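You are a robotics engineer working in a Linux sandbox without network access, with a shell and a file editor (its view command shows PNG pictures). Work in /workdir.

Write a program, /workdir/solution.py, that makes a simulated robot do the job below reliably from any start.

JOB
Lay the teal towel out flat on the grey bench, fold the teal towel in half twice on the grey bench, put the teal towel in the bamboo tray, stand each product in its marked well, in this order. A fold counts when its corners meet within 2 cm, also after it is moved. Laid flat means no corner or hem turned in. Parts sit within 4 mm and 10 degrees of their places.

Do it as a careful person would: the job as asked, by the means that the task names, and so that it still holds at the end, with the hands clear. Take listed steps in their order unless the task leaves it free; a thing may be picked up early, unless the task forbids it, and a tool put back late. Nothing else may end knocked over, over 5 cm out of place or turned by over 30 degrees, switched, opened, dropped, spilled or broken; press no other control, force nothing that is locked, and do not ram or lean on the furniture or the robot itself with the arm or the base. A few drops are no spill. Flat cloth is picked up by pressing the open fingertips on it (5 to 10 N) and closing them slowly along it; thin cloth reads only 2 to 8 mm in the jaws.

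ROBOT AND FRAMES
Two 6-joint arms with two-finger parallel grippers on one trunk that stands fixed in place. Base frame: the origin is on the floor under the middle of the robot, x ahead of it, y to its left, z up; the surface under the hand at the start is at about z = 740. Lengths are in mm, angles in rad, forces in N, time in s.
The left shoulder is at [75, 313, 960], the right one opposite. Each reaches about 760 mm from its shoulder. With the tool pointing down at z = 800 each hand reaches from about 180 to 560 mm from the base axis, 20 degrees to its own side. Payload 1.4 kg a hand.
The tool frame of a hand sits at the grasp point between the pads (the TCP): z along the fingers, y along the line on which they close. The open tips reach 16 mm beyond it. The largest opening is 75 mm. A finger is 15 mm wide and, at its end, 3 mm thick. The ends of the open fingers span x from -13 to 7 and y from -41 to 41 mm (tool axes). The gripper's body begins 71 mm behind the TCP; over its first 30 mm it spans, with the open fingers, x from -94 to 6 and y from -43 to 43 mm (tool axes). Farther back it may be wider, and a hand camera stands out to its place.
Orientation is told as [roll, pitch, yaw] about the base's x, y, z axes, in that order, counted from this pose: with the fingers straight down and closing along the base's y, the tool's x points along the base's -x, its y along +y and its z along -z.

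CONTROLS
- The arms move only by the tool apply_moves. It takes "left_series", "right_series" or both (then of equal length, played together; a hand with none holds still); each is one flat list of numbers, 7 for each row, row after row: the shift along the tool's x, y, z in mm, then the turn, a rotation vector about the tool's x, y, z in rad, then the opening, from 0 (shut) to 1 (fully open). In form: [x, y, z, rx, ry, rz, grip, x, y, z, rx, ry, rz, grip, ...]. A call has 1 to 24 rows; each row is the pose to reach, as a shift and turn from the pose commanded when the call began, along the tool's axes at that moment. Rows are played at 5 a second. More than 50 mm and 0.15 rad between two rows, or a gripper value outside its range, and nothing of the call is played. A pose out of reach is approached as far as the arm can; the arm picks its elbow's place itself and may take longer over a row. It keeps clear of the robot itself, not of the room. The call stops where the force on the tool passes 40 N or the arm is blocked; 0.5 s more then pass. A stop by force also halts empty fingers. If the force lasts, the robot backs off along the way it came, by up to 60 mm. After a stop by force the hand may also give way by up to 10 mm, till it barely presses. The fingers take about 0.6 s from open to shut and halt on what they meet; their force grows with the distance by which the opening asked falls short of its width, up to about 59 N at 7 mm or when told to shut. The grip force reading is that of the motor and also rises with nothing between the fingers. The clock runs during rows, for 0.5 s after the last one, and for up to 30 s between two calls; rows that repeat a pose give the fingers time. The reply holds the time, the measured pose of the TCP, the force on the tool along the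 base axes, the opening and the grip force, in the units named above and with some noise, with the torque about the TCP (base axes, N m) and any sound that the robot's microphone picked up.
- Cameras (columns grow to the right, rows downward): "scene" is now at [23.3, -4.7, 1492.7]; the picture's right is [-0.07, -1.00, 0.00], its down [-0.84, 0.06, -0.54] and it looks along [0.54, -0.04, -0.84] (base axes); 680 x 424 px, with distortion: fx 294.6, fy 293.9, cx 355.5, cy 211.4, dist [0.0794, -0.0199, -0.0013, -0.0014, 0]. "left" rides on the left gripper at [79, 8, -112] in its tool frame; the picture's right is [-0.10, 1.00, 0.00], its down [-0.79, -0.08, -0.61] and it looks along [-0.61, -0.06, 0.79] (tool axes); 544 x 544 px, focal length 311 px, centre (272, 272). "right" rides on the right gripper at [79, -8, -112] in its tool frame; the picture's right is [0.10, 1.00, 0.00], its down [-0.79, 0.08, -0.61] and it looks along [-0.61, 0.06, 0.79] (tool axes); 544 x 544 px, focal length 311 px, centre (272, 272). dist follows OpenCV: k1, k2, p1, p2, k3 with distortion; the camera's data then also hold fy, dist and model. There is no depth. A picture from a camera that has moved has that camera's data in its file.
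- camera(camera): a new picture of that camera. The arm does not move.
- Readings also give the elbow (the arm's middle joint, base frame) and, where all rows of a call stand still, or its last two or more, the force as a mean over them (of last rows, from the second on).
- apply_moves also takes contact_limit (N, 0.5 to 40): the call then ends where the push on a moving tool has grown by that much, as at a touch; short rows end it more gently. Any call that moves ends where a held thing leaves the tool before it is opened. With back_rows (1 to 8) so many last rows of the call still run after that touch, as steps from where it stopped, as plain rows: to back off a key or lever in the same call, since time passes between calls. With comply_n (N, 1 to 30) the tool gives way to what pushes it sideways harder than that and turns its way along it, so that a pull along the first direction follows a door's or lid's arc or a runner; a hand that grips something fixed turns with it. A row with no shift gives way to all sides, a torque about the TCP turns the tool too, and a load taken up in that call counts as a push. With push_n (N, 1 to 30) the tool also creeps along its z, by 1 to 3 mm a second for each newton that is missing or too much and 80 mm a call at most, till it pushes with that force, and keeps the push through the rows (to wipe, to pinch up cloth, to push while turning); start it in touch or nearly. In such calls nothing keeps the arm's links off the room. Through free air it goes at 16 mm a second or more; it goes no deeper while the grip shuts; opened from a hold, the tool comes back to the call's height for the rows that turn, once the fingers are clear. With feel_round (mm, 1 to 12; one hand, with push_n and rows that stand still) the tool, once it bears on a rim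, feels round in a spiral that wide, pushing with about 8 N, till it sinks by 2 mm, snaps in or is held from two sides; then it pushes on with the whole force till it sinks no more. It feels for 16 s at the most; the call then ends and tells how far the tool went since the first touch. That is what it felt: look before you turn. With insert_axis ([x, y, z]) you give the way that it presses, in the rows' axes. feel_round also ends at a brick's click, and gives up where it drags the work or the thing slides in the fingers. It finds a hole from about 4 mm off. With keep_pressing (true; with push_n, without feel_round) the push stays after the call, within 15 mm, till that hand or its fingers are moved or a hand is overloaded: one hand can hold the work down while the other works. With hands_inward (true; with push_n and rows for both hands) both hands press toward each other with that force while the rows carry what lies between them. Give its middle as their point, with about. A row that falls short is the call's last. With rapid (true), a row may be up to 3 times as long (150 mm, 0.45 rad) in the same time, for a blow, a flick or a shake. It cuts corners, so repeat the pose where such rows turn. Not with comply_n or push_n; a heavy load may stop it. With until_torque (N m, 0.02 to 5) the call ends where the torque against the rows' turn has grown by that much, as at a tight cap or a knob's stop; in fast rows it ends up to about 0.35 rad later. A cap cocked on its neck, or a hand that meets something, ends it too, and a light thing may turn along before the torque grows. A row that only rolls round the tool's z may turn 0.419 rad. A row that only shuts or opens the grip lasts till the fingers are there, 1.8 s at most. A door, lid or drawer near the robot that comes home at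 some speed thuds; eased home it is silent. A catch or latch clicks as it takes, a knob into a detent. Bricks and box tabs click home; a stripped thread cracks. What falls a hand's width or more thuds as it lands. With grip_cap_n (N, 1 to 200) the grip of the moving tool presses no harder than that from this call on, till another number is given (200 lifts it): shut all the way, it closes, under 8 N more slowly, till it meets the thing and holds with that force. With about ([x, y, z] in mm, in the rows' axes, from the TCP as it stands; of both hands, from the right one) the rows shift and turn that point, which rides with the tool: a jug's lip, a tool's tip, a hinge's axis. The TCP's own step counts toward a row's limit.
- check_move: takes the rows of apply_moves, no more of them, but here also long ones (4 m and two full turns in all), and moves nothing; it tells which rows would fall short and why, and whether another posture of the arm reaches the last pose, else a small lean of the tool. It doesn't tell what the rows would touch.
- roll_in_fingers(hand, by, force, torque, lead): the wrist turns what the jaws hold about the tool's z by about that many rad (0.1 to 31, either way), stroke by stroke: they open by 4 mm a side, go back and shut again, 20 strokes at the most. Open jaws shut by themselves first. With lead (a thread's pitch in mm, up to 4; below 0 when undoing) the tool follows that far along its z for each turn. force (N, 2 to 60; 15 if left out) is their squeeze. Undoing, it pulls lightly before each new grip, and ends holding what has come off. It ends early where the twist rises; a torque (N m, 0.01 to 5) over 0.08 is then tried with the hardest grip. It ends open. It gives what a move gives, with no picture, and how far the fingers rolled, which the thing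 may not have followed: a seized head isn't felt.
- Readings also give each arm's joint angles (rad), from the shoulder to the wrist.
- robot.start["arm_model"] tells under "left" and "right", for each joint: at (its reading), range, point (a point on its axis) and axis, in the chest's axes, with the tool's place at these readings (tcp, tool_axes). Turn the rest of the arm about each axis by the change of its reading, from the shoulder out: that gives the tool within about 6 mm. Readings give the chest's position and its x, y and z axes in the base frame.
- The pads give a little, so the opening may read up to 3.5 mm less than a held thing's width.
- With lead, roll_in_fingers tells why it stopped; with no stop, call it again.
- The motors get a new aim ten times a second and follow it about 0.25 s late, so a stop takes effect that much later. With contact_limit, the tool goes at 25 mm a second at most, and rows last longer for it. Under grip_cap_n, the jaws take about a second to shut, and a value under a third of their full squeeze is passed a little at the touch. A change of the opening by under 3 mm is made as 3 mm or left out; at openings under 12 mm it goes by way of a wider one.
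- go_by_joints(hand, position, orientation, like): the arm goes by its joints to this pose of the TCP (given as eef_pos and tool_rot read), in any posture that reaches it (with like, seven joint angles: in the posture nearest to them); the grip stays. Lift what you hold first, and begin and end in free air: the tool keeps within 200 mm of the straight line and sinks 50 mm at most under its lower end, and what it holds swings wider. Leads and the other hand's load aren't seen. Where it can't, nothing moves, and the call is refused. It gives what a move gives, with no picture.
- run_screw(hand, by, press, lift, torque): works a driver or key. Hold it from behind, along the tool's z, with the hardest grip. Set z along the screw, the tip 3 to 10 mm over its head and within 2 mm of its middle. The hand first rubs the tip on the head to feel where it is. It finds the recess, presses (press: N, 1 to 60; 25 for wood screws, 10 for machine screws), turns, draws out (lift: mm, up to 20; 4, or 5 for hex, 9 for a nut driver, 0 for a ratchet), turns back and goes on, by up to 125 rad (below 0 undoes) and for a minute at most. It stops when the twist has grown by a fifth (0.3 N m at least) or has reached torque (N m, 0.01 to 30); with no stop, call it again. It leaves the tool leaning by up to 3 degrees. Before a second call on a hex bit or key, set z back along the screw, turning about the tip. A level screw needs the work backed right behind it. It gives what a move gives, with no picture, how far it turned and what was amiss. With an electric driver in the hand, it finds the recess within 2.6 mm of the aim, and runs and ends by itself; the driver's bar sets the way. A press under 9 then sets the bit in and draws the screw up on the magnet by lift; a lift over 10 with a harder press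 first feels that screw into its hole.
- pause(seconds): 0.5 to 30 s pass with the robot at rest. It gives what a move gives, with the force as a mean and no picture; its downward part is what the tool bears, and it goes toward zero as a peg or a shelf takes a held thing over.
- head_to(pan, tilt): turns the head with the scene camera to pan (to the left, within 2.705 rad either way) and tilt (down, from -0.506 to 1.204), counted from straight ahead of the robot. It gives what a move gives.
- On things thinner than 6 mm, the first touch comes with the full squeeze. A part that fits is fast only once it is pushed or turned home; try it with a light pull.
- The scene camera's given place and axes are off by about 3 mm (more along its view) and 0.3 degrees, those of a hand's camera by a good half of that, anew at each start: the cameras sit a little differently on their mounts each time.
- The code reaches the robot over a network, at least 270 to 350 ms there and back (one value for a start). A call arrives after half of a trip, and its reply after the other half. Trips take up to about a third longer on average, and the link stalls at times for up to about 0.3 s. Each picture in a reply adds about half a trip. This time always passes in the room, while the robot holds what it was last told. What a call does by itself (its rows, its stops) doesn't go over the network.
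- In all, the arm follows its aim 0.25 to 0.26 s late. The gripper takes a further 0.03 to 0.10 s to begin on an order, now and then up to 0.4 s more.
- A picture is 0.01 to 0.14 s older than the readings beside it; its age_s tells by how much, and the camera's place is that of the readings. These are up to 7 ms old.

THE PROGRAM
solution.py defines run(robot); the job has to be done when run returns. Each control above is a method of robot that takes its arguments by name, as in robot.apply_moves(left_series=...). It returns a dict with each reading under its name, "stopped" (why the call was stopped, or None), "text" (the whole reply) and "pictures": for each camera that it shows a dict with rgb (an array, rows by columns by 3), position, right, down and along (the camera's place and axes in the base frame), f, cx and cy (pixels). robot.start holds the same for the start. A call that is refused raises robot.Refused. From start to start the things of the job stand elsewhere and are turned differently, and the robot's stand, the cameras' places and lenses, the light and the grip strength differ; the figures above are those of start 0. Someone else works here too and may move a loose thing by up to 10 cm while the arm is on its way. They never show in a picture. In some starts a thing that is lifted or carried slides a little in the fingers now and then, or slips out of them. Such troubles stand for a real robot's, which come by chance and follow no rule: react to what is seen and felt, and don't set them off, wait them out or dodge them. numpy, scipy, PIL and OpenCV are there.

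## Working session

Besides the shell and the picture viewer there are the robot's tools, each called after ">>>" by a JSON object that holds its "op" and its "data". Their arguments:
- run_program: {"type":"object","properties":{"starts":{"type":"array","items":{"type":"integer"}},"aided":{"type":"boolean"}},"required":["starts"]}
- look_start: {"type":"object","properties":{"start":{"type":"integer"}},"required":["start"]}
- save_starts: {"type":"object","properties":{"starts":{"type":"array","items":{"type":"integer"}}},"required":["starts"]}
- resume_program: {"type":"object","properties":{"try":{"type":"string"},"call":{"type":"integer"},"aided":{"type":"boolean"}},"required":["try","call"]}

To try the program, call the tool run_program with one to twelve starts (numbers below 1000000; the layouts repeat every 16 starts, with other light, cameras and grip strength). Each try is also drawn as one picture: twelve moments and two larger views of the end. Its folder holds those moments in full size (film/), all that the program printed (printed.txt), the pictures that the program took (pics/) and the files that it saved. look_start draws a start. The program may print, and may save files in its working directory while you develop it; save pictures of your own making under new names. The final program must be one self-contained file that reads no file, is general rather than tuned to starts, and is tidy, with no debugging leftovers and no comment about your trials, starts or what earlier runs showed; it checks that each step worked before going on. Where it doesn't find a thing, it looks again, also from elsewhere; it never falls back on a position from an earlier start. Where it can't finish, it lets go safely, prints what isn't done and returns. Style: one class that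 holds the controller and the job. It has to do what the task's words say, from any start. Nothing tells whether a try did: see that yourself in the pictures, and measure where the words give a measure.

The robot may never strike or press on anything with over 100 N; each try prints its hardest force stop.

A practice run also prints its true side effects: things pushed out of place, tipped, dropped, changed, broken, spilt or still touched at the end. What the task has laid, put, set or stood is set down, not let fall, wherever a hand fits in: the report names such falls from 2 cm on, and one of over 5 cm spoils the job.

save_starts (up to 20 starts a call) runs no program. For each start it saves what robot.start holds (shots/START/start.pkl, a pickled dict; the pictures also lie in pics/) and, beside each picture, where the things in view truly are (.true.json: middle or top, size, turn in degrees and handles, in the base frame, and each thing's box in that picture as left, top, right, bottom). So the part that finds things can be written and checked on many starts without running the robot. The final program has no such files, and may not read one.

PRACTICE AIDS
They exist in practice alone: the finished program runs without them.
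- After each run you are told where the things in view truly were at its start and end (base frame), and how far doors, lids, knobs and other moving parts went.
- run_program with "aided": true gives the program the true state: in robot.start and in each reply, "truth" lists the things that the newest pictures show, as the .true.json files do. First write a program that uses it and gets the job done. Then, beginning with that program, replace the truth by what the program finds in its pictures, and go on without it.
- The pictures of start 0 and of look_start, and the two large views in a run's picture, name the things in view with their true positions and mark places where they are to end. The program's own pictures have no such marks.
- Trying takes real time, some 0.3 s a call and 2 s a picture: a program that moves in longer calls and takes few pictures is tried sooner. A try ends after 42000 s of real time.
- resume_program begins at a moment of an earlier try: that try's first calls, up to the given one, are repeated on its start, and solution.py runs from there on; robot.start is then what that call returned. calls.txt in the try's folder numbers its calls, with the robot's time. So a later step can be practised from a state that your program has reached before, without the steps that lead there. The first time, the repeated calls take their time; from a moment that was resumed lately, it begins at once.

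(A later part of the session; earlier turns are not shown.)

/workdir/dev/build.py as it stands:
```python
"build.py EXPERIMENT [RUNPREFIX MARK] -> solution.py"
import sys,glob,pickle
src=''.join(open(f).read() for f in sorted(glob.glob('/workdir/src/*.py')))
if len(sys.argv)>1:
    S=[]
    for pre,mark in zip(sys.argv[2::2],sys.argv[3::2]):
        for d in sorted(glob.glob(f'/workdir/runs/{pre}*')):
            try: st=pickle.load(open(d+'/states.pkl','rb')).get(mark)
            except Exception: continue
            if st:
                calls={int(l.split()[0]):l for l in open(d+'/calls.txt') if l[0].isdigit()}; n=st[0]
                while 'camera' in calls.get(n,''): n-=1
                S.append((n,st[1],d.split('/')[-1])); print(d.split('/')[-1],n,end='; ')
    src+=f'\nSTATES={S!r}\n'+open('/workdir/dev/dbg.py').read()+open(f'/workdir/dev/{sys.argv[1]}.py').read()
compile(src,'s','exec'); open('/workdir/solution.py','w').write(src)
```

```bash
cd /workdir && wc -l src/* dev/x10.py dev/dbg.py dev/build.py && cat src/a_head.py src/b_arm.py
```

```text
  198 src/a_head.py
  161 src/b_arm.py
  260 src/c_see.py
   78 src/d_towel.py
  286 src/e_cloth.py
   30 dev/x10.py
   49 dev/dbg.py
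   15 dev/build.py
 1077 total
"""Lay the towel flat, fold it twice, put it in the tray and stand the products in the caddy.

Lengths are in mm and angles in degrees, unless a name or comment says otherwise. A pose is a pair
(position, rotation matrix) in the base frame. The job thinks in true poses: the arms' joint offsets
are measured with the cameras first, and every command and reading is corrected for them.
"""
from itertools import product

import cv2
import numpy as np
from scipy.ndimage import gaussian_filter1d, minimum_filter1d
from scipy.spatial.transform import Rotation

HANDS = ("left", "right")
SIDE = {"left": 1, "right": -1}
UP = np.array([0.0, 0.0, 1.0])
TOOL_DOWN = np.diag([-1.0, 1.0, -1.0])
TIP = 16.0          # the fingertips reach this far beyond the TCP
OPEN = 75.0
BENCH = 740.0
CLOTH = 745.0       # the top of one layer of towel
SAFE = 890.0        # a TCP this high passes over the tallest product
DECK = (155, 865)   # the robot's own deck ends at this x and this z
TOWEL = 315.0
CADDY_TOP = 760.0
WOOD = np.array([0.80, 0.56, 0.31])  # colours are relative to the bench's grey

# Balls (x, y, z, radius) in the tool frame that cover the camera, the wrist and the gripper's body.
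BALLS = np.array([[92, 0, -115, 20], [-44, 0, -166, 42], [-44, 0, -110, 42],
                  [-5, 28, -80, 18], [-5, -28, -80, 18], [-85, 28, -80, 18], [-85, -28, -80, 18]])

# By the number of layers: where a corner is pinched (along and across), the opening and the fingers' roll.
PINCHES = {1: (19, 16, 42, 5), 2: (15, 17, 52, 10), 4: (20, 42, 60, 15)}
FOLD_WIDTH = {1: 151, 2: 154}  # from the corners to the crease

# Each product's well in the caddy's frame (x, y, radius) and the colour of the well's label.
WELLS = {
    "cleanser": (-64, 38.3, 17.2, (1.12, 1.06, 1.00)),
    "toner": (0, 38.3, 15.2, (0.95, 0.42, 0.52)),
    "serum": (64, 38.3, 13.2, (0.95, 0.40, 0.12)),
    "mask": (-64, -23.9, 22.2, (0.35, 0.75, 0.45)),
    "cream": (0, -23.9, 19.2, (0.60, 0.37, 0.72)),
    "eye gel": (64, -23.9, 10.7, (0.30, 0.45, 0.75)),
}


# ------------------------------------------------------------------ geometry

def heading(angle):
    return np.array([np.cos(np.radians(angle)), np.sin(np.radians(angle)), 0.0])


def bearing(v):
    return np.degrees(np.arctan2(v[1], v[0]))


def unit(v):
    return v / np.maximum(np.linalg.norm(v, axis=-1, keepdims=True), 1e-9)


def at_height(p, z):
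    return np.array([p[0], p[1], z], float)


def turn(vector):
    return Rotation.from_rotvec(vector).as_matrix()


def rotvec(R):
    return Rotation.from_matrix(R).as_rotvec()


def wrapped(angle):
    return (angle + 180) % 360 - 180


def facing(yaw=0.0, tilt=0.0, roll=0.0):
    """A tool orientation. With a positive tilt the fingers point towards yaw, away from the camera."""
    return Rotation.from_euler("ZYX", [yaw, -tilt, roll], degrees=True).as_matrix() @ TOOL_DOWN


def leaning(R, towards, angle):
    """R with the fingers swung by angle towards a bearing."""
    return turn(np.radians(angle) * heading(towards - 90)) @ R


def by_tips(p, R):
    """The pose that puts the middle of the fingertips at p."""
    return np.asarray(p, float) - TIP * R[:, 2], R


def arm_base(hand):
    return np.array([60.0, 300.0 * SIDE[hand], 960.0])


def arm_joints(hand, p, R):
    """A point on each joint's axis, the axes, the share of each of the arm's ten errors (six offsets and
    four gains) in each joint's angle, and the angle that is left to the nearest joint limit."""
    base = arm_base(hand)
    wrist = p - 166.5 * R[:, 2] - 44.3 * R[:, 0]
    out = heading(bearing(wrist - base))
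    across = np.cross(UP, out)
    pitch = np.arctan2(R[:, 2] @ out, R[2, 2]) % (2 * np.pi)
    link = out * np.sin(pitch) + UP * np.cos(pitch)
    shoulder, knuckle = base + 20 * out, wrist - 73.8 * link
    span = knuckle - shoulder
    bend = np.arccos(np.clip((span @ span - 264 ** 2 - 252.2 ** 2) / (2 * 264 * 252.2), -1, 1))
    lift = np.arctan2(span @ out, span[2]) - np.arctan2(252.2 * np.sin(bend), 264 + 252.2 * np.cos(bend))
    elbow = shoulder + 264 * (out * np.sin(lift) + UP * np.cos(lift))
    normal = np.cross(across, link)
    roll = np.arctan2(R[:, 0] @ np.cross(R[:, 2], normal), R[:, 0] @ normal)
    spare = min(1.536 - abs(pitch - lift - bend - 0.24), 2.06 - abs(roll), 2.8 - bend,
                (510 - np.linalg.norm(span)) / 150)
    gains = np.eye(6, 4) * [np.arctan2(out[1], out[0]), lift - 0.6, bend - 1.5, pitch - lift - bend - 0.8]
    return (np.array([base, shoulder, elbow, knuckle, wrist, wrist]),
            np.array([UP, across, across, across, -normal, R[:, 2]]), np.c_[np.eye(6), gains], np.degrees(spare))


def wrist_balls(hand, p, R):
    """Balls (x, y, z, radius) that cover the hand, the wrist and its motors."""
    pivots, axes, _, _ = arm_joints(hand, p, R)
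    return np.r_[np.c_[BALLS[:, :3] @ R.T + p, BALLS[:, 3]],
                 [[*(pivots[4] + 72 * axes[4]), 40], [*pivots[3], 45], [*(0.7 * pivots[3] + 0.3 * pivots[2]), 40]]]


def project(view, points):
    """Pixels of points; points behind the camera land far outside the picture."""
    x, y, z = np.moveaxis((np.asarray(points, float) - view["eye"]) @ view["axes"], -1, 0)
    x, y = (np.where(z > 10, v / np.maximum(z, 10), 9).clip(-2, 2) for v in (x, y))
    k1, k2, p1, p2 = view["dist"][:4]
    r = x * x + y * y
    s = 1 + k1 * r + k2 * r * np.minimum(r, 2.5)
    return np.stack([x * s + 2 * p1 * x * y + p2 * (r + 2 * x * x),
                     y * s + 2 * p2 * x * y + p1 * (r + 2 * y * y)], -1) * view["focal"] + view["centre"]


def locate(view, pixels, z):
    """The points at height z that show at these pixels."""
    aim = (np.asarray(pixels, float) - view["centre"]) / view["focal"]
    ray = aim.copy()
    for _ in range(8):
        points = view["eye"] + 100 * np.concatenate([ray, np.ones_like(ray[..., :1])], -1) @ view["axes"].T
        ray += aim - (project(view, points) - view["centre"]) / view["focal"]
    rays = points - view["eye"]
    return view["eye"] + rays * ((z - view["eye"][2]) / np.minimum(rays[..., 2], -1e-6))[..., None]


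def sample(image, pixels, outside=0):
    """Image values at an array of pixels with two leading dimensions."""
    return cv2.remap(image, pixels.astype("f4"), None, cv2.INTER_LINEAR, borderValue=(outside,) * 3)


def ground(x0, x1, y0, y1, z, step):
    """A level grid of points: its columns run along x and its rows along y."""
    x, y = np.meshgrid(np.arange(x0, x1, step), np.arange(y0, y1, step))
    return np.dstack([x, y, np.full(x.shape, z)]).astype(float)


def placed(pose, points):
    """Points of a thing's own frame in the base frame; its pose is (x, y, yaw)."""
    return np.asarray(points, float) @ turn(np.radians(pose[2]) * UP).T + at_height(pose, 0)


# ------------------------------------------------------------------ edge models
# An edge model is a list of (candidates, normal, contrast, coarse). Of the candidate points the one that lies
# outermost in a picture makes the edge; contrast weighs the colour step that is met going along the normal.

def box_edges(half, profile, contrast, spacing, margin, coarse=True, centre=(0, 0), sides=(0, 90, 180, 270)):
    edges = []
    for angle in sides:
        normal, along = heading(angle), heading(angle + 90)
        reach, length = abs(normal[:2] @ half), abs(along[:2] @ half) - margin
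        for t in np.linspace(-length, length, max(3, int(2 * length / spacing))):
            points = [at_height(centre, z) + (reach + out) * normal + t * along for out, z in profile]
            edges.append(((points * 3)[:3], normal, contrast, coarse))
    return edges


def caddy_edges():
    edges = box_edges((100, 65), [(0, BENCH), (0, CADDY_TOP)], (-0.6, 0, 1), 8, 6)
    for x, y, radius, colour in WELLS.values():
        for normal in map(heading, range(0, 360, 12)):
            edges.append(([(x, y, CADDY_TOP) + radius * normal] * 3, normal, (1, 0.7, 0.3), False))
        edges += box_edges((25.2, 5.8), [(0, CADDY_TOP)], unit(WOOD - colour), 6, 3, False, (x, label_row(y)))
    return edges


def label_row(well_y):
    return 13.8 if well_y > 0 else -54.9


EDGES = {name: [np.array(column) for column in zip(*edges)] for name, edges in {
    "bench": box_edges((425, 596), [(0, BENCH)], (-0.3, -0.3, -0.3), 12, 15),
    "tray": box_edges((120, 120), [(0, BENCH), (0, BENCH + 20), (-2, BENCH + 22)], (-0.6, 0, 1), 8, 16),
    "caddy": caddy_edges(),
}.items()}
FURNITURE = list(EDGES)


class Unfinished(Exception):
    """A step of the job can't be completed."""


class Job:
    """The controller of the two arms and the job that it does."""

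    def __init__(self, robot):
        self.robot = robot
        self.reading = robot.start
        self.errors = {hand: np.zeros(10) for hand in HANDS}  # of the joints' readings, see arm_joints
        self.mounts = {camera: np.zeros(6) for camera in HANDS + ("scene",)}
        self.sent = {hand: self.read_pose(hand) for hand in HANDS}  # the commanded poses, in the readings' terms
        self.opening = {hand: OPEN for hand in HANDS}
        self.things = {}    # name: (x, y, yaw)
        self.products = {}  # name: (foot, axis), as last seen
        self.lane = 0.0     # y of the middle of the free strip of bench in front of the robot

    # -------------------------------------------------------------- poses

    def read_pose(self, hand):
        angles = self.reading[hand + "_tool_rot"]
        return np.array(self.reading[hand + "_eef_pos"]), Rotation.from_euler("xyz", angles).as_matrix() @ TOOL_DOWN

    def true_pose(self, hand, p, R):
        """Where the tool truly is when it reads as (p, R)."""
        pivots, axes, shares, _ = arm_joints(hand, p, R)
        for pivot, swing in zip(pivots[::-1], turn(axes * (shares @ self.errors[hand])[:, None])[::-1]):
            p, R = pivot + swing @ (p - pivot), swing @ R
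        return p, R

    def as_read(self, hand, p, R):
        """How the tool reads when it truly is at (p, R)."""
        read_p, read_R = p, R
        for _ in range(4):
            true_p, true_R = self.true_pose(hand, read_p, read_R)
            read_p, read_R = read_p + p - true_p, turn(rotvec(R @ true_R.T @ read_R))
        return read_p, read_R

    def pose(self, hand):
        return self.true_pose(hand, *self.read_pose(hand))

    def aim(self, hand, shift=(0, 0, 0)):
        """The commanded pose, shifted."""
        p, R = self.true_pose(hand, *self.sent[hand])
        return p + shift, R

    def tips(self, hand):
        p, R = self.pose(hand)
        return p + TIP * R[:, 2]

    def gap(self, hand):
        return self.reading[hand + "_finger_gap"]

    def room(self, hand, p, R):
        """How well a pose keeps clear of the joint limits, the robot's deck and the bench; below zero it doesn't."""
        balls, radii = BALLS[:, :3] @ R.T + p, BALLS[:, 3]
        deck = np.maximum(balls[:, 0] - DECK[0], balls[:, 2] - DECK[1]) - radii
        return min(arm_joints(hand, *self.as_read(hand, p, R))[3], deck.min() / 2, (balls[:, 2] - radii - BENCH).min())

    def eased(self, hand, tips, R):
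        """The pose with the fingertips at tips and, of the orientations near R that have room, the nearest."""
        out = bearing(np.asarray(tips) - arm_base(hand))
        best = (-np.inf, None)
        for twist, lean in sorted(product((0, 6, -6, 12, -12, 20, -20), (0, 7, -7, 14, -14, 21, 28, 36, 45)),
                                  key=np.linalg.norm):
            pose = by_tips(tips, leaning(turn(np.radians(twist) * UP) @ R, out, lean))
            room = self.room(hand, *pose)
            if room > 3:
                return pose
            best = max(best, (room, pose), key=lambda option: option[0])
        return best[1]

    def station(self, spots):
        """Poses for the hands' (fingertips, orientation): eased, and leaning inwards if the wrists would meet."""
        for lean in range(0, 36, 5):
            middle = np.mean([tips for tips, _ in spots.values()], 0)
            poses = {hand: self.eased(hand, tips, leaning(R, bearing(middle - tips), lean))
                     for hand, (tips, R) in spots.items()}
            if len(poses) == 1:
                break
            a, b = (wrist_balls(hand, *self.as_read(hand, *pose)) for hand, pose in poses.items())
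            if (np.linalg.norm(a[:, None, :3] - b[:, :3], axis=2) - a[:, 3:] - b[:, 3]).min() > 35:
                break
        return poses

    # -------------------------------------------------------------- moving

    def play(self, rows, **options):
        """Play each hand's rows of (position, rotation, opening in mm). Tells whether they all ran."""
        for first in range(0, len(next(iter(rows.values()))), 24):
            series = {}
            for hand, own in rows.items():
                origin, frame = self.sent[hand]
                numbers = series[hand + "_series"] = []
                for p, R, self.opening[hand] in own[first:first + 24]:
                    p, R = self.sent[hand] = self.as_read(hand, p, R)
                    numbers += np.r_[(p - origin) @ frame, rotvec(frame.T @ R), self.opening[hand] / OPEN].tolist()
            self.reading = self.robot.apply_moves(**series, **options)
            ran = not self.reading["stopped"] and "out of reach" not in self.reading["text"]
            if not ran or "push_n" in options:
                self.sent.update({hand: self.read_pose(hand) for hand in rows})
            if not ran:
                return False
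        return True

    def move(self, paths, step=40, opening=None, rest=1, **options):
        """Move the hands together, each through its list of poses, in rows of at most step mm."""
        rows = {hand: [self.aim(hand)] for hand in paths}
        for poses in zip(*paths.values()):
            legs = {hand: (*rows[hand][-1], p - rows[hand][-1][0], rotvec(R @ rows[hand][-1][1].T))
                    for hand, (p, R) in zip(paths, poses)}
            count = 1 + int(max(max(np.linalg.norm(shift) / step, np.linalg.norm(swing) / 0.13)
                                for _, _, shift, swing in legs.values()))
            for hand, (p, R, shift, swing) in legs.items():
                rows[hand] += [(p + shift * i / count, turn(swing * i / count) @ R) for i in range(1, count + 1)]
        return self.play({hand: [(*pose, self.opening[hand] if opening is None else opening)
                                 for pose in own[1:] + own[-1:] * rest] for hand, own in rows.items()}, **options)

    def shift(self, hands, by, **options):
        return self.move({hand: [self.aim(hand, by)] for hand in hands}, **options)

    def carry(self, stations, **options):
        """Move through stations, each the (fingertips, orientation) of every hand that moves."""
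        poses = [self.station(spots) for spots in stations]
        return self.move({hand: [pose[hand] for pose in poses] for hand in poses[0]}, **options)

    def travel(self, poses, **options):
        """Take the hands to these poses by a way that passes over everything on the bench. Where the arms are
        stopped, they back away from the robot and from each other and try again."""
        for _ in range(3):
            stations = [{} for _ in range(6)]
            for hand, (p, R) in poses.items():
                start, start_R = self.aim(hand)
                start, end = start + TIP * start_R[:, 2], p + TIP * R[:, 2]
                for station, share in zip(stations, np.linspace(0, 1, 5)):
                    tips = start + share * (end - start)
                    station[hand] = (at_height(tips, max(tips[2], SAFE - TIP)),
                                     turn(share * rotvec(R @ start_R.T)) @ start_R)
                stations[-1][hand] = end, R
            if self.carry(stations, **options) or all(np.linalg.norm(self.pose(hand)[0] - p) < 20
                                                      for hand, (p, _) in poses.items()):
                return True
            for hand in poses:
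                ahead = np.clip(340 - self.pose(hand)[0][0], -30, 45)
                self.shift([hand], (ahead, 15 * SIDE[hand], 25), step=15)
        return False

    def easy(self, hand, p):
        """A comfortable pose at p."""
        out = p - arm_base(hand)
        return np.asarray(p, float), facing(bearing(out), np.clip((np.hypot(*out[:2]) - 380) / 5, 0, 60))

    def park(self, hands=HANDS):
        """Move the hands out of the scene camera's view of the bench."""
        places = {hand: np.array([260, 470 * SIDE[hand], 960]) for hand in hands}
        poses = {hand: (p, facing()) for hand, p in places.items() if np.linalg.norm(self.pose(hand)[0] - p) > 20}
        if poses:
            self.travel(poses, step=46)
```

```bash
cd /workdir && cat src/c_see.py src/d_towel.py
```

```text
    # -------------------------------------------------------------- pictures

    def look(self, camera):
        """A new picture, white-balanced on the bench, with the camera's true place."""
        picture = self.robot.camera(camera=camera)["pictures"][camera]
        view = {
            "camera": camera,
            "given": (np.array(picture["position"], float),
                      np.array([picture[axis] for axis in ("right", "down", "along")], float).T),
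            "focal": np.array([picture["f"], picture.get("fy", picture["f"])]),
            "centre": np.array([picture["cx"], picture["cy"]]) - 0.5,
            "dist": picture.get("dist", [0] * 5),
            "slack": np.zeros(6),
        }
        rgb = np.asarray(picture["rgb"], "f4")
        clear = np.ones(rgb.shape[:2], "u1")
        if camera in HANDS:
            view["read"] = self.read_pose(camera)
        self.aim_camera(view)
        for hand in HANDS:
            for part in self.arm_parts(hand, hand == camera):
                if hand == camera or ((part - view["eye"]) @ view["axes"][:, 2]).min() > 20:
                    cv2.fillConvexPoly(clear, cv2.convexHull(project(view, part).astype("i4")), 0)
        view["clear"] = clear.astype("f4")
        pixels = project(view, ground(200, 900, -500, 500, BENCH, 8))
        colours = sample(rgb, pixels)[sample(view["clear"], pixels) > 0.99]
        if len(colours) < 20:
            colours = rgb.reshape(-1, 3)
        darkest = colours.min(1)
        view["rgb"] = rgb / np.median(colours[darkest >= 0.8 * np.percentile(darkest, 95)], 0).clip(20)
        return view

    def overlook(self):
        """A picture of the whole bench with the hands out of the way."""
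        self.park()
        return self.look("scene")

    def arm_parts(self, hand, own_view):
        """Points whose convex hulls cover the arm; for its own camera only the gripper."""
        p, R = self.pose(hand)
        half = self.gap(hand) / 2
        parts = [[(x, y, z) for x in (12, -96) for y in (-46, 46) for z in (-66, -130)]]
        for side in (-1, 1):
            parts.append([(x, side * (half + y), 17) for x in (6, -8) for y in (-2, 4)]
                         + [(x, side * (half + y), z) for x in (12, -82) for y in (-2, 27) for z in (-48, -72)])
        parts = [np.array(part) @ R.T + p for part in parts]
        if not own_view:
            joints = [*arm_joints(hand, p, R)[0][1:5], R @ [-44, 0, -110] + p]
            links = [(*pair, 48) for pair in zip(joints, joints[1:])] + [(joints[3], R @ [92, 0, -115] + p, 24)]
            ball = unit(np.indices((3, 3, 3)).reshape(3, -1).T - 1.0)
            parts += [np.r_[a + radius * ball, b + radius * ball] for a, b, radius in links]
        return parts

    def aim_camera(self, view):
        """Set the view's eye and axes from its given place and the calibration, and for a hand its true pose."""
        eye, axes = view["given"]
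        camera = view["camera"]
        mount = self.mounts[camera]
        if camera in HANDS:
            p, R = view["read"]
            true_p, true_R = self.true_pose(camera, p, R)
            eye, axes = true_p + true_R @ R.T @ (eye - p), true_R @ R.T @ axes
        view["eye"] = eye + axes @ mount[:3] + view["slack"][:3]
        view["axes"] = turn(view["slack"][3:]) @ axes @ turn(mount[3:])
        if camera in HANDS:
            swing = turn(view["slack"][3:])
            view["tool"] = eye + view["slack"][:3] + swing @ (true_p - eye), swing @ true_R

    # -------------------------------------------------------------- fitting edge models to pictures

    def match_edges(self, view, name, span):
        """Search span pixels to each side of a thing's expected edges; gives points, pixels and directions."""
        candidates, normals, contrast, coarse = EDGES[name]
        if view["camera"] == "scene":
            span = min(span, 4)
        pose = self.things[name]
        candidates, normals = placed(pose, candidates), placed((0, 0, pose[2]), normals)
        spots = project(view, candidates)
        along = project(view, candidates[:, 0] + 0.1 * np.cross(UP, normals)) - spots[:, 0]
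        across = unit(along[:, ::-1] * [1, -1])
        across *= np.sign(((project(view, candidates[:, 0] + 0.1 * normals) - spots[:, 0]) * across).sum(1))[:, None]
        rows = np.arange(len(spots))
        outermost = (spots * across[:, None]).sum(2).argmax(1)
        points, spots = candidates[rows, outermost], spots[rows, outermost]

        step = max(0.5, span / 20)
        offsets = np.arange(-span - 3 * step, span + 3.1 * step, step)
        pixels = spots[:, None] + offsets[:, None] * across[:, None]
        level = (sample(cv2.GaussianBlur(view["rgb"] ** 2, (0, 0), 1.4 * step), pixels) * contrast[:, None]).sum(2)
        clear = sample(view["clear"], pixels) > 0.99
        rise = (level[:, 4:] - level[:, :-4]) * (clear[:, 4:] & clear[:, :-4])
        offsets = offsets[2:-2]
        before, peak, after = rise[:, :-2], rise[:, 1:-1], rise[:, 2:]
        strong = (peak >= before) & (peak > after) & (peak > 0.05) & (before > 0) & (after > 0)
        best = (strong * np.minimum(peak, 0.3) * (1 - 0.5 * (offsets[1:-1] / span) ** 2)).argmax(1)
        before, peak, after = before[rows, best], peak[rows, best], after[rows, best]
        shift = offsets[best + 1] + step / 2 * (before - after) / np.minimum(before - 2 * peak + after, -1e-6)
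        visible = clear[:, len(offsets) // 2 + 2] & (coarse | (span <= 8))
        if name == "bench" and view["camera"] == "scene":
            visible &= normals[:, 0] > -0.5  # the robot's own deck hides the near edge
        found = visible & strong[rows, best]
        return points[found], (spots + shift[:, None] * across)[found], across[found], visible.sum()

    def fit(self, views, names, spans, calibrate=(), still=False, slack=1.0):
        """Fit the named things' edges to the views, by moving the things (unless they are still), each view's
        camera within its slack, and the cameras to calibrate. Gives each view's share of edges that match."""
        hands = [hand for hand in HANDS if hand in calibrate]
        blocks = {name: (self.things[name], np.array([30, 30, 10]) * (1e-5 if still else 1)) for name in names}
        for i, view in enumerate(views):
            blocks[i] = view["slack"], slack * np.repeat([1, 0.003], 3)
        for camera in calibrate:
            blocks["mount", camera] = self.mounts[camera], np.repeat([1.2, 0.002] if camera in HANDS else [2, 0.003], 3)
        for hand in hands:
            blocks["joints", hand] = self.errors[hand], [0.02, 0.05, 0.06, 0.07, 0.04, 0.04] + [0.015] * 4
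        ends = np.cumsum([len(values) for values, _ in blocks.values()])
        columns = {key: slice(end - len(blocks[key][0]), end) for key, end in zip(blocks, ends)}
        prior = np.diag(1 / np.concatenate([sigma for _, sigma in blocks.values()]) ** 2)
        for hand in hands:  # the joints' errors mostly cancel out at the fingertips
            p = np.array([400, 300 * SIDE[hand], 780])
            pivots, axes, shares, _ = arm_joints(hand, p, facing())
            shift = np.cross(axes, p - pivots).T @ shares / 5
            prior[columns["joints", hand], columns["joints", hand]] += shift.T @ shift
        counts = np.zeros((len(views), len(names), 2))
        for span in spans:
            matches = {(i, name): self.match_edges(view, name, span) for i, view in enumerate(views) for name in names}
            for _ in range(3):
                system = prior.copy()
                slope = prior @ np.concatenate([values * (key not in names) for key, (values, _) in blocks.items()])
                steps = {name: self.things[name].copy() for name in names}
                for (i, name), (points, pixels, across, visible) in matches.items():
                    error, rows = self.edge_errors(views[i], i, name, points, pixels, across, calibrate)
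                    jacobian = np.zeros((len(error), len(prior)))
                    for key, part in rows.items():
                        jacobian[:, columns[key]] = part
                    weight = (1 + (error / (0.3 * span)) ** 2) ** -2 / (0.6 * span) ** 2
                    system += jacobian.T @ (jacobian * weight[:, None])
                    slope += jacobian.T @ (weight * error)
                    counts[i, names.index(name)] = (abs(error) < 1).sum(), visible
                change = np.linalg.solve(system, -slope)
                for key, (values, _) in blocks.items():
                    values += change[columns[key]]
                for view in views:
                    self.aim_camera(view)
                for (i, name), (points, *rest) in matches.items():
                    own = placed((0, 0, -steps[name][2]), points - at_height(steps[name], 0))
                    matches[i, name] = placed(self.things[name], own), *rest
        return counts[..., 0].sum(1) / np.maximum(counts[..., 1].sum(1), 40)

    def lock_on(self, view, names):
        """A first guess at an arm's errors: of several tries, the one whose edges fit its picture best."""
        hand, best = view["camera"], (-1, None)
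        for pitch in np.radians([0, -3, 3]):
            for side in np.radians([0, -2.5, 2.5]):
                self.errors[hand][:] = np.r_[-0.45 * side, 0.7 * pitch, -0.9 * pitch, 1.2 * pitch, side, np.zeros(5)]
                self.mounts[hand][:] = view["slack"][:] = 0
                self.aim_camera(view)
                share = self.fit([view], names, (24, 14, 8, 5, 3), [hand], still=True)[0]
                if share > best[0]:
                    best = share, self.errors[hand].copy()
        self.errors[hand][:] = best[1]
        self.mounts[hand][:] = view["slack"][:] = 0
        self.aim_camera(view)
        return best[0]

    def edge_errors(self, view, index, name, points, pixels, across, calibrate):
        """How far the points lie from their edges, in pixels, and how that changes with each block of unknowns."""
        error, *nudged = (((project(view, points + d) - pixels) * across).sum(1)
                          for d in np.vstack([np.zeros(3), 0.01 * np.eye(3)]))
        push = (np.array(nudged) - error).T / 0.01
        twist = np.cross(points - view["eye"], push)
        spin = np.radians(np.cross(points - at_height(self.things[name], 0), push)[:, 2])
        rows = {name: np.c_[push[:, :2], spin], index: -np.c_[push, twist]}
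        camera = view["camera"]
        if camera in calibrate:
            rows["mount", camera] = -np.c_[push @ view["axes"], twist @ view["axes"]]
            if camera in HANDS:
                pivots, axes, shares, _ = arm_joints(camera, *view["read"])
                rows["joints", camera] = -(np.cross(points[:, None] - pivots, push[:, None]) * axes).sum(2) @ shares
        return error, rows

    # -------------------------------------------------------------- finding the furniture

    def find_bench(self, view):
        """The bench's pose, from its far edge and its two side edges."""
        grid = ground(450, 1400, -1000, 1000, BENCH, 4)
        grey = sample(view["rgb"], project(view, grid)).min(2) > 0.5
        grey = cv2.morphologyEx(grey.astype("u1"), cv2.MORPH_OPEN, np.ones((9, 9)))
        outline = max(cv2.findContours(grey, cv2.RETR_EXTERNAL, cv2.CHAIN_APPROX_NONE)[0], key=cv2.contourArea)[:, 0]
        outline = grid[outline[:, 1], outline[:, 0]]
        best = (0, None)
        for yaw in np.arange(-20, 20.5, 0.5):
            x, y, _ = placed((0, 0, -yaw), outline).T
            xs, ys = np.arange(400, 800, 4), np.arange(-300, 300, 4)
            far = (abs(x - 425 - xs[:, None]) < 8).sum(1)
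            sides = (abs(abs(y - ys[:, None]) - 595) < 8).sum(1)
            if far.max() + sides.max() > best[0]:
                centre = placed((0, 0, yaw), [xs[far.argmax()], ys[sides.argmax()], 0])
                best = far.max() + sides.max(), np.array([centre[0], centre[1], yaw])
        return best[1]

    def find_wooden(self, view, name):
        """The pose of the tray or the caddy that fits a level view of the bench best, and how well it fits."""
        scale = 0.4

        def detail(rgb):
            log = np.log(rgb.astype("f4") + 0.06)
            layers = np.dstack([log.mean(2), 1.5 * (log[..., 0] - log[..., 1]), 1.5 * (log[..., 2] - log[..., 1])])
            wide = 12 if name == "caddy" else 30
            return cv2.GaussianBlur(layers, (0, 0), 2 * scale) - cv2.GaussianBlur(layers, (0, 0), wide * scale)

        grid = ground(100, 1000, -750, 650, CADDY_TOP, 1 / scale)
        level = detail(sample(view["rgb"], project(view, grid), 0.8))
        size = 270 if name == "caddy" else 370
        patch = ground(-size / 2, size / 2, -size / 2, size / 2, 0, 1 / scale)
        best = (0, None)
        for yaw in range(0, 360 if name == "caddy" else 90, 5):
            x, y, _ = np.moveaxis(placed((0, 0, -yaw), patch), -1, 0)
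            model = np.full(patch.shape, 0.9)
            model[(abs(x) < 100) & (abs(y) < 65) if name == "caddy" else np.maximum(abs(x), abs(y)) < 120] = WOOD
            for well_x, well_y, radius, colour in WELLS.values() if name == "caddy" else ():
                model[np.hypot(x - well_x, y - well_y) < radius] = WOOD / 2
                model[(abs(x - well_x) < 25.5) & (abs(y - label_row(well_y)) < 6)] = colour
            _, score, _, (column, row) = cv2.minMaxLoc(cv2.matchTemplate(level, detail(model), cv2.TM_CCORR_NORMED))
            if score > best[0]:
                best = score, np.array([*(grid[row, column, :2] + size / 2), yaw], float)
        return best[1], best[0]

    # -------------------------------------------------------------- calibrating

    def viewpoint(self, hand, target, distance, yaw=0, tilt=20, roll=0):
        """A pose from which the hand's camera sees the target clear of the fingers; yaw counts from the arm."""
        R = facing(bearing(target - arm_base(hand)) + yaw, tilt, roll)
        return target - R @ (distance * np.array([-0.22, 0, 0.975]) + [79, 8 * SIDE[hand], -112]), R

    def survey(self):
        """Find the bench, the tray and the caddy in the scene camera's picture."""
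        view = self.look("scene")
        self.things.setdefault("bench", self.find_bench(view))
        for name in ("tray", "caddy"):
            self.things[name], score = self.find_wooden(view, name)
            if score < 0.3:
                raise Unfinished(f"the {name} isn't to be seen")
        self.fit([view], FURNITURE, (4, 4, 2))
        return view

    def calibrate(self):
        """Measure both arms' errors and the cameras' mounts from a few pictures of the furniture."""
        self.park()
        views = [self.survey()]
        targets = {"left": at_height(self.things["caddy"], 760), "right": at_height(self.things["tray"], 760)}
        angles = {"left": [(340, 0, 35, 0), (280, -60, 20, 30), (280, 60, 20, -30)],
                  "right": [(330, 0, 10, 0), (300, 80, 10, -20), (320, -40, 20, 20)]}
        for i in range(3):
            self.travel({hand: self.viewpoint(hand, targets[hand], *angles[hand][i]) for hand in HANDS})
            for hand in HANDS:
                views.append(self.look(hand))
                if i == 0:
                    self.lock_on(views[-1], FURNITURE)
        return self.fit(views, FURNITURE, (14, 8, 5, 3, 2, 2), HANDS + ("scene",))

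    # -------------------------------------------------------------- seeing the towel

    def towel_outline(self, view, z=CLOTH - 1, folded=False):
        """The towel's outline at height z, anticlockwise in steps of 1 mm, and which of it is in plain view."""
        light = cv2.GaussianBlur(view["rgb"], (0, 0), 0.7) ** 2
        grid = ground(160, 900, -680, 520, z, 1.0)
        pixels = project(view, grid)
        red, green, blue = np.moveaxis(sample(light, pixels), -1, 0)
        clear = sample(view["clear"], pixels) > 0.99
        teal, sheen = ((green > ratio * red + 0.01) & (blue > 0.53 * green) & (blue < 1.4 * green) & clear
                       for ratio in (1.75, 1.2 if folded else 1.75))
        teal = cv2.morphologyEx(teal.astype("u1"), cv2.MORPH_OPEN, np.ones((3, 3)))
        teal = cv2.morphologyEx(teal, cv2.MORPH_CLOSE, np.ones((41, 41))) & sheen  # cloth seen aslant looks pale
        outlines = cv2.findContours(teal, cv2.RETR_EXTERNAL, cv2.CHAIN_APPROX_NONE)[0]
        if not outlines or max(map(cv2.contourArea, outlines)) < 400:
            return None, None
        cells = max(outlines, key=cv2.contourArea)[::-1, 0]
        plain = cv2.erode(clear.astype("u1"), np.ones((7, 7)))[cells[:, 1], cells[:, 0]]
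        points = gaussian_filter1d(grid[cells[:, 1], cells[:, 0]], 1.5, axis=0, mode="wrap")
        run = np.r_[0, np.linalg.norm(np.diff(points, axis=0), axis=1).cumsum()]
        steps = np.arange(0, run[-1])
        return np.array([np.interp(steps, run, column) for column in points.T]).T, np.interp(steps, run, plain) > 0.5

    def towel_corners(self, view, z=CLOTH - 1, folded=False):
        """The outline's corners as (point, inward bearing, merit), the most like a free corner of the towel first."""
        outline, plain = self.towel_outline(view, z, folded)
        if outline is None:
            return []
        ahead, behind = (unit(np.roll(outline, n, 0) - outline) for n in (-18, 18))
        bend = np.degrees(np.arctan2(np.cross(ahead, behind)[:, 2], (ahead * behind).sum(1))) % 360
        corners = []
        for i in np.flatnonzero((bend == minimum_filter1d(bend, 25, mode="wrap")) & (bend < 140)):
            sides, lengths = [], []
            for way in (1, -1):
                index = (i + way * np.arange(5, 70)) % len(outline)
                seen = outline[index[:np.r_[plain[index], False].argmin()]]
                if len(seen) >= 10:
                    middle = seen[:20].mean(0)
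                    along = np.linalg.svd(seen[:20] - middle)[2][0]
                    along *= np.sign(along @ (middle - outline[i]))
                    sides.append((middle, along))
                    lengths.append(np.r_[abs(np.cross(along, seen - middle)[:, 2]) < 3, False].argmin())
            if len(sides) == 2:
                (a, u), (b, v) = sides
                angle = (bearing(v) - bearing(u)) % 360
                point = a + u * np.cross(b - a, v)[2] / np.cross(u, v)[2] if 30 < angle < 150 else outline[i]
                blunt = np.linalg.norm(outline - point, axis=1).min()
                merit = min(lengths) / 2 - 0.7 * max(0, abs(angle - 90) - 8) - 5 * max(0, blunt - 3)
                corners.append((point if blunt < 8 else outline[i], bearing(u) + angle / 2, merit))
        return sorted(corners, key=lambda corner: -corner[2])

    def towel_quad(self, view, layers=1):
        """The outline's four outermost points (near right, far right, far left, near left), the lengths of the
        sides that start at them, and the outline's share of the open towel's area."""
        outline, _ = self.towel_outline(view, BENCH + 4 * min(layers, 3))
        if outline is None:
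            raise Unfinished("the towel isn't to be seen")
        angle = (cv2.minAreaRect(outline[:, :2].astype("f4"))[2] + 45) % 90 - 45
        quad = np.array([outline[(outline @ heading(angle + a)).argmax()] for a in (-135, -45, 45, 135)])
        sides = np.linalg.norm(quad - np.roll(quad, -1, 0), axis=1)
        return quad, sides, cv2.contourArea(outline[:, :2].astype("f4")) / TOWEL ** 2

    def towel_end(self, view, near, outward, across, height):
        """Where the towel's side, seen from beside it, ends in the outward direction; None if not near the point.
        The end is measured in a plane that faces the camera, so that its height matters little."""
        outline, _ = self.towel_outline(view, BENCH + 2, True)
        if outline is None:
            return None
        axes, origin = np.array([outward, across, UP]), at_height(near, BENCH)
        points, eye = (outline - origin) @ axes.T, axes @ (view["eye"] - origin)
        end = 0
        for window in (70, 32):
            side = points[abs(points[:, 0] - end + window) < window / 2, 1].min(initial=99)
            sight = np.array([0, side - eye[1], height - eye[2]])
            profile = eye + (points - eye) * ((sight @ sight) / ((points - eye) @ sight))[:, None]
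            end = profile[np.hypot(profile[:, 1] - side, profile[:, 2] - height) < 16, 0].max(initial=-999)
        return near + end * outward + side * across if np.hypot(end, side) < 60 else None
```

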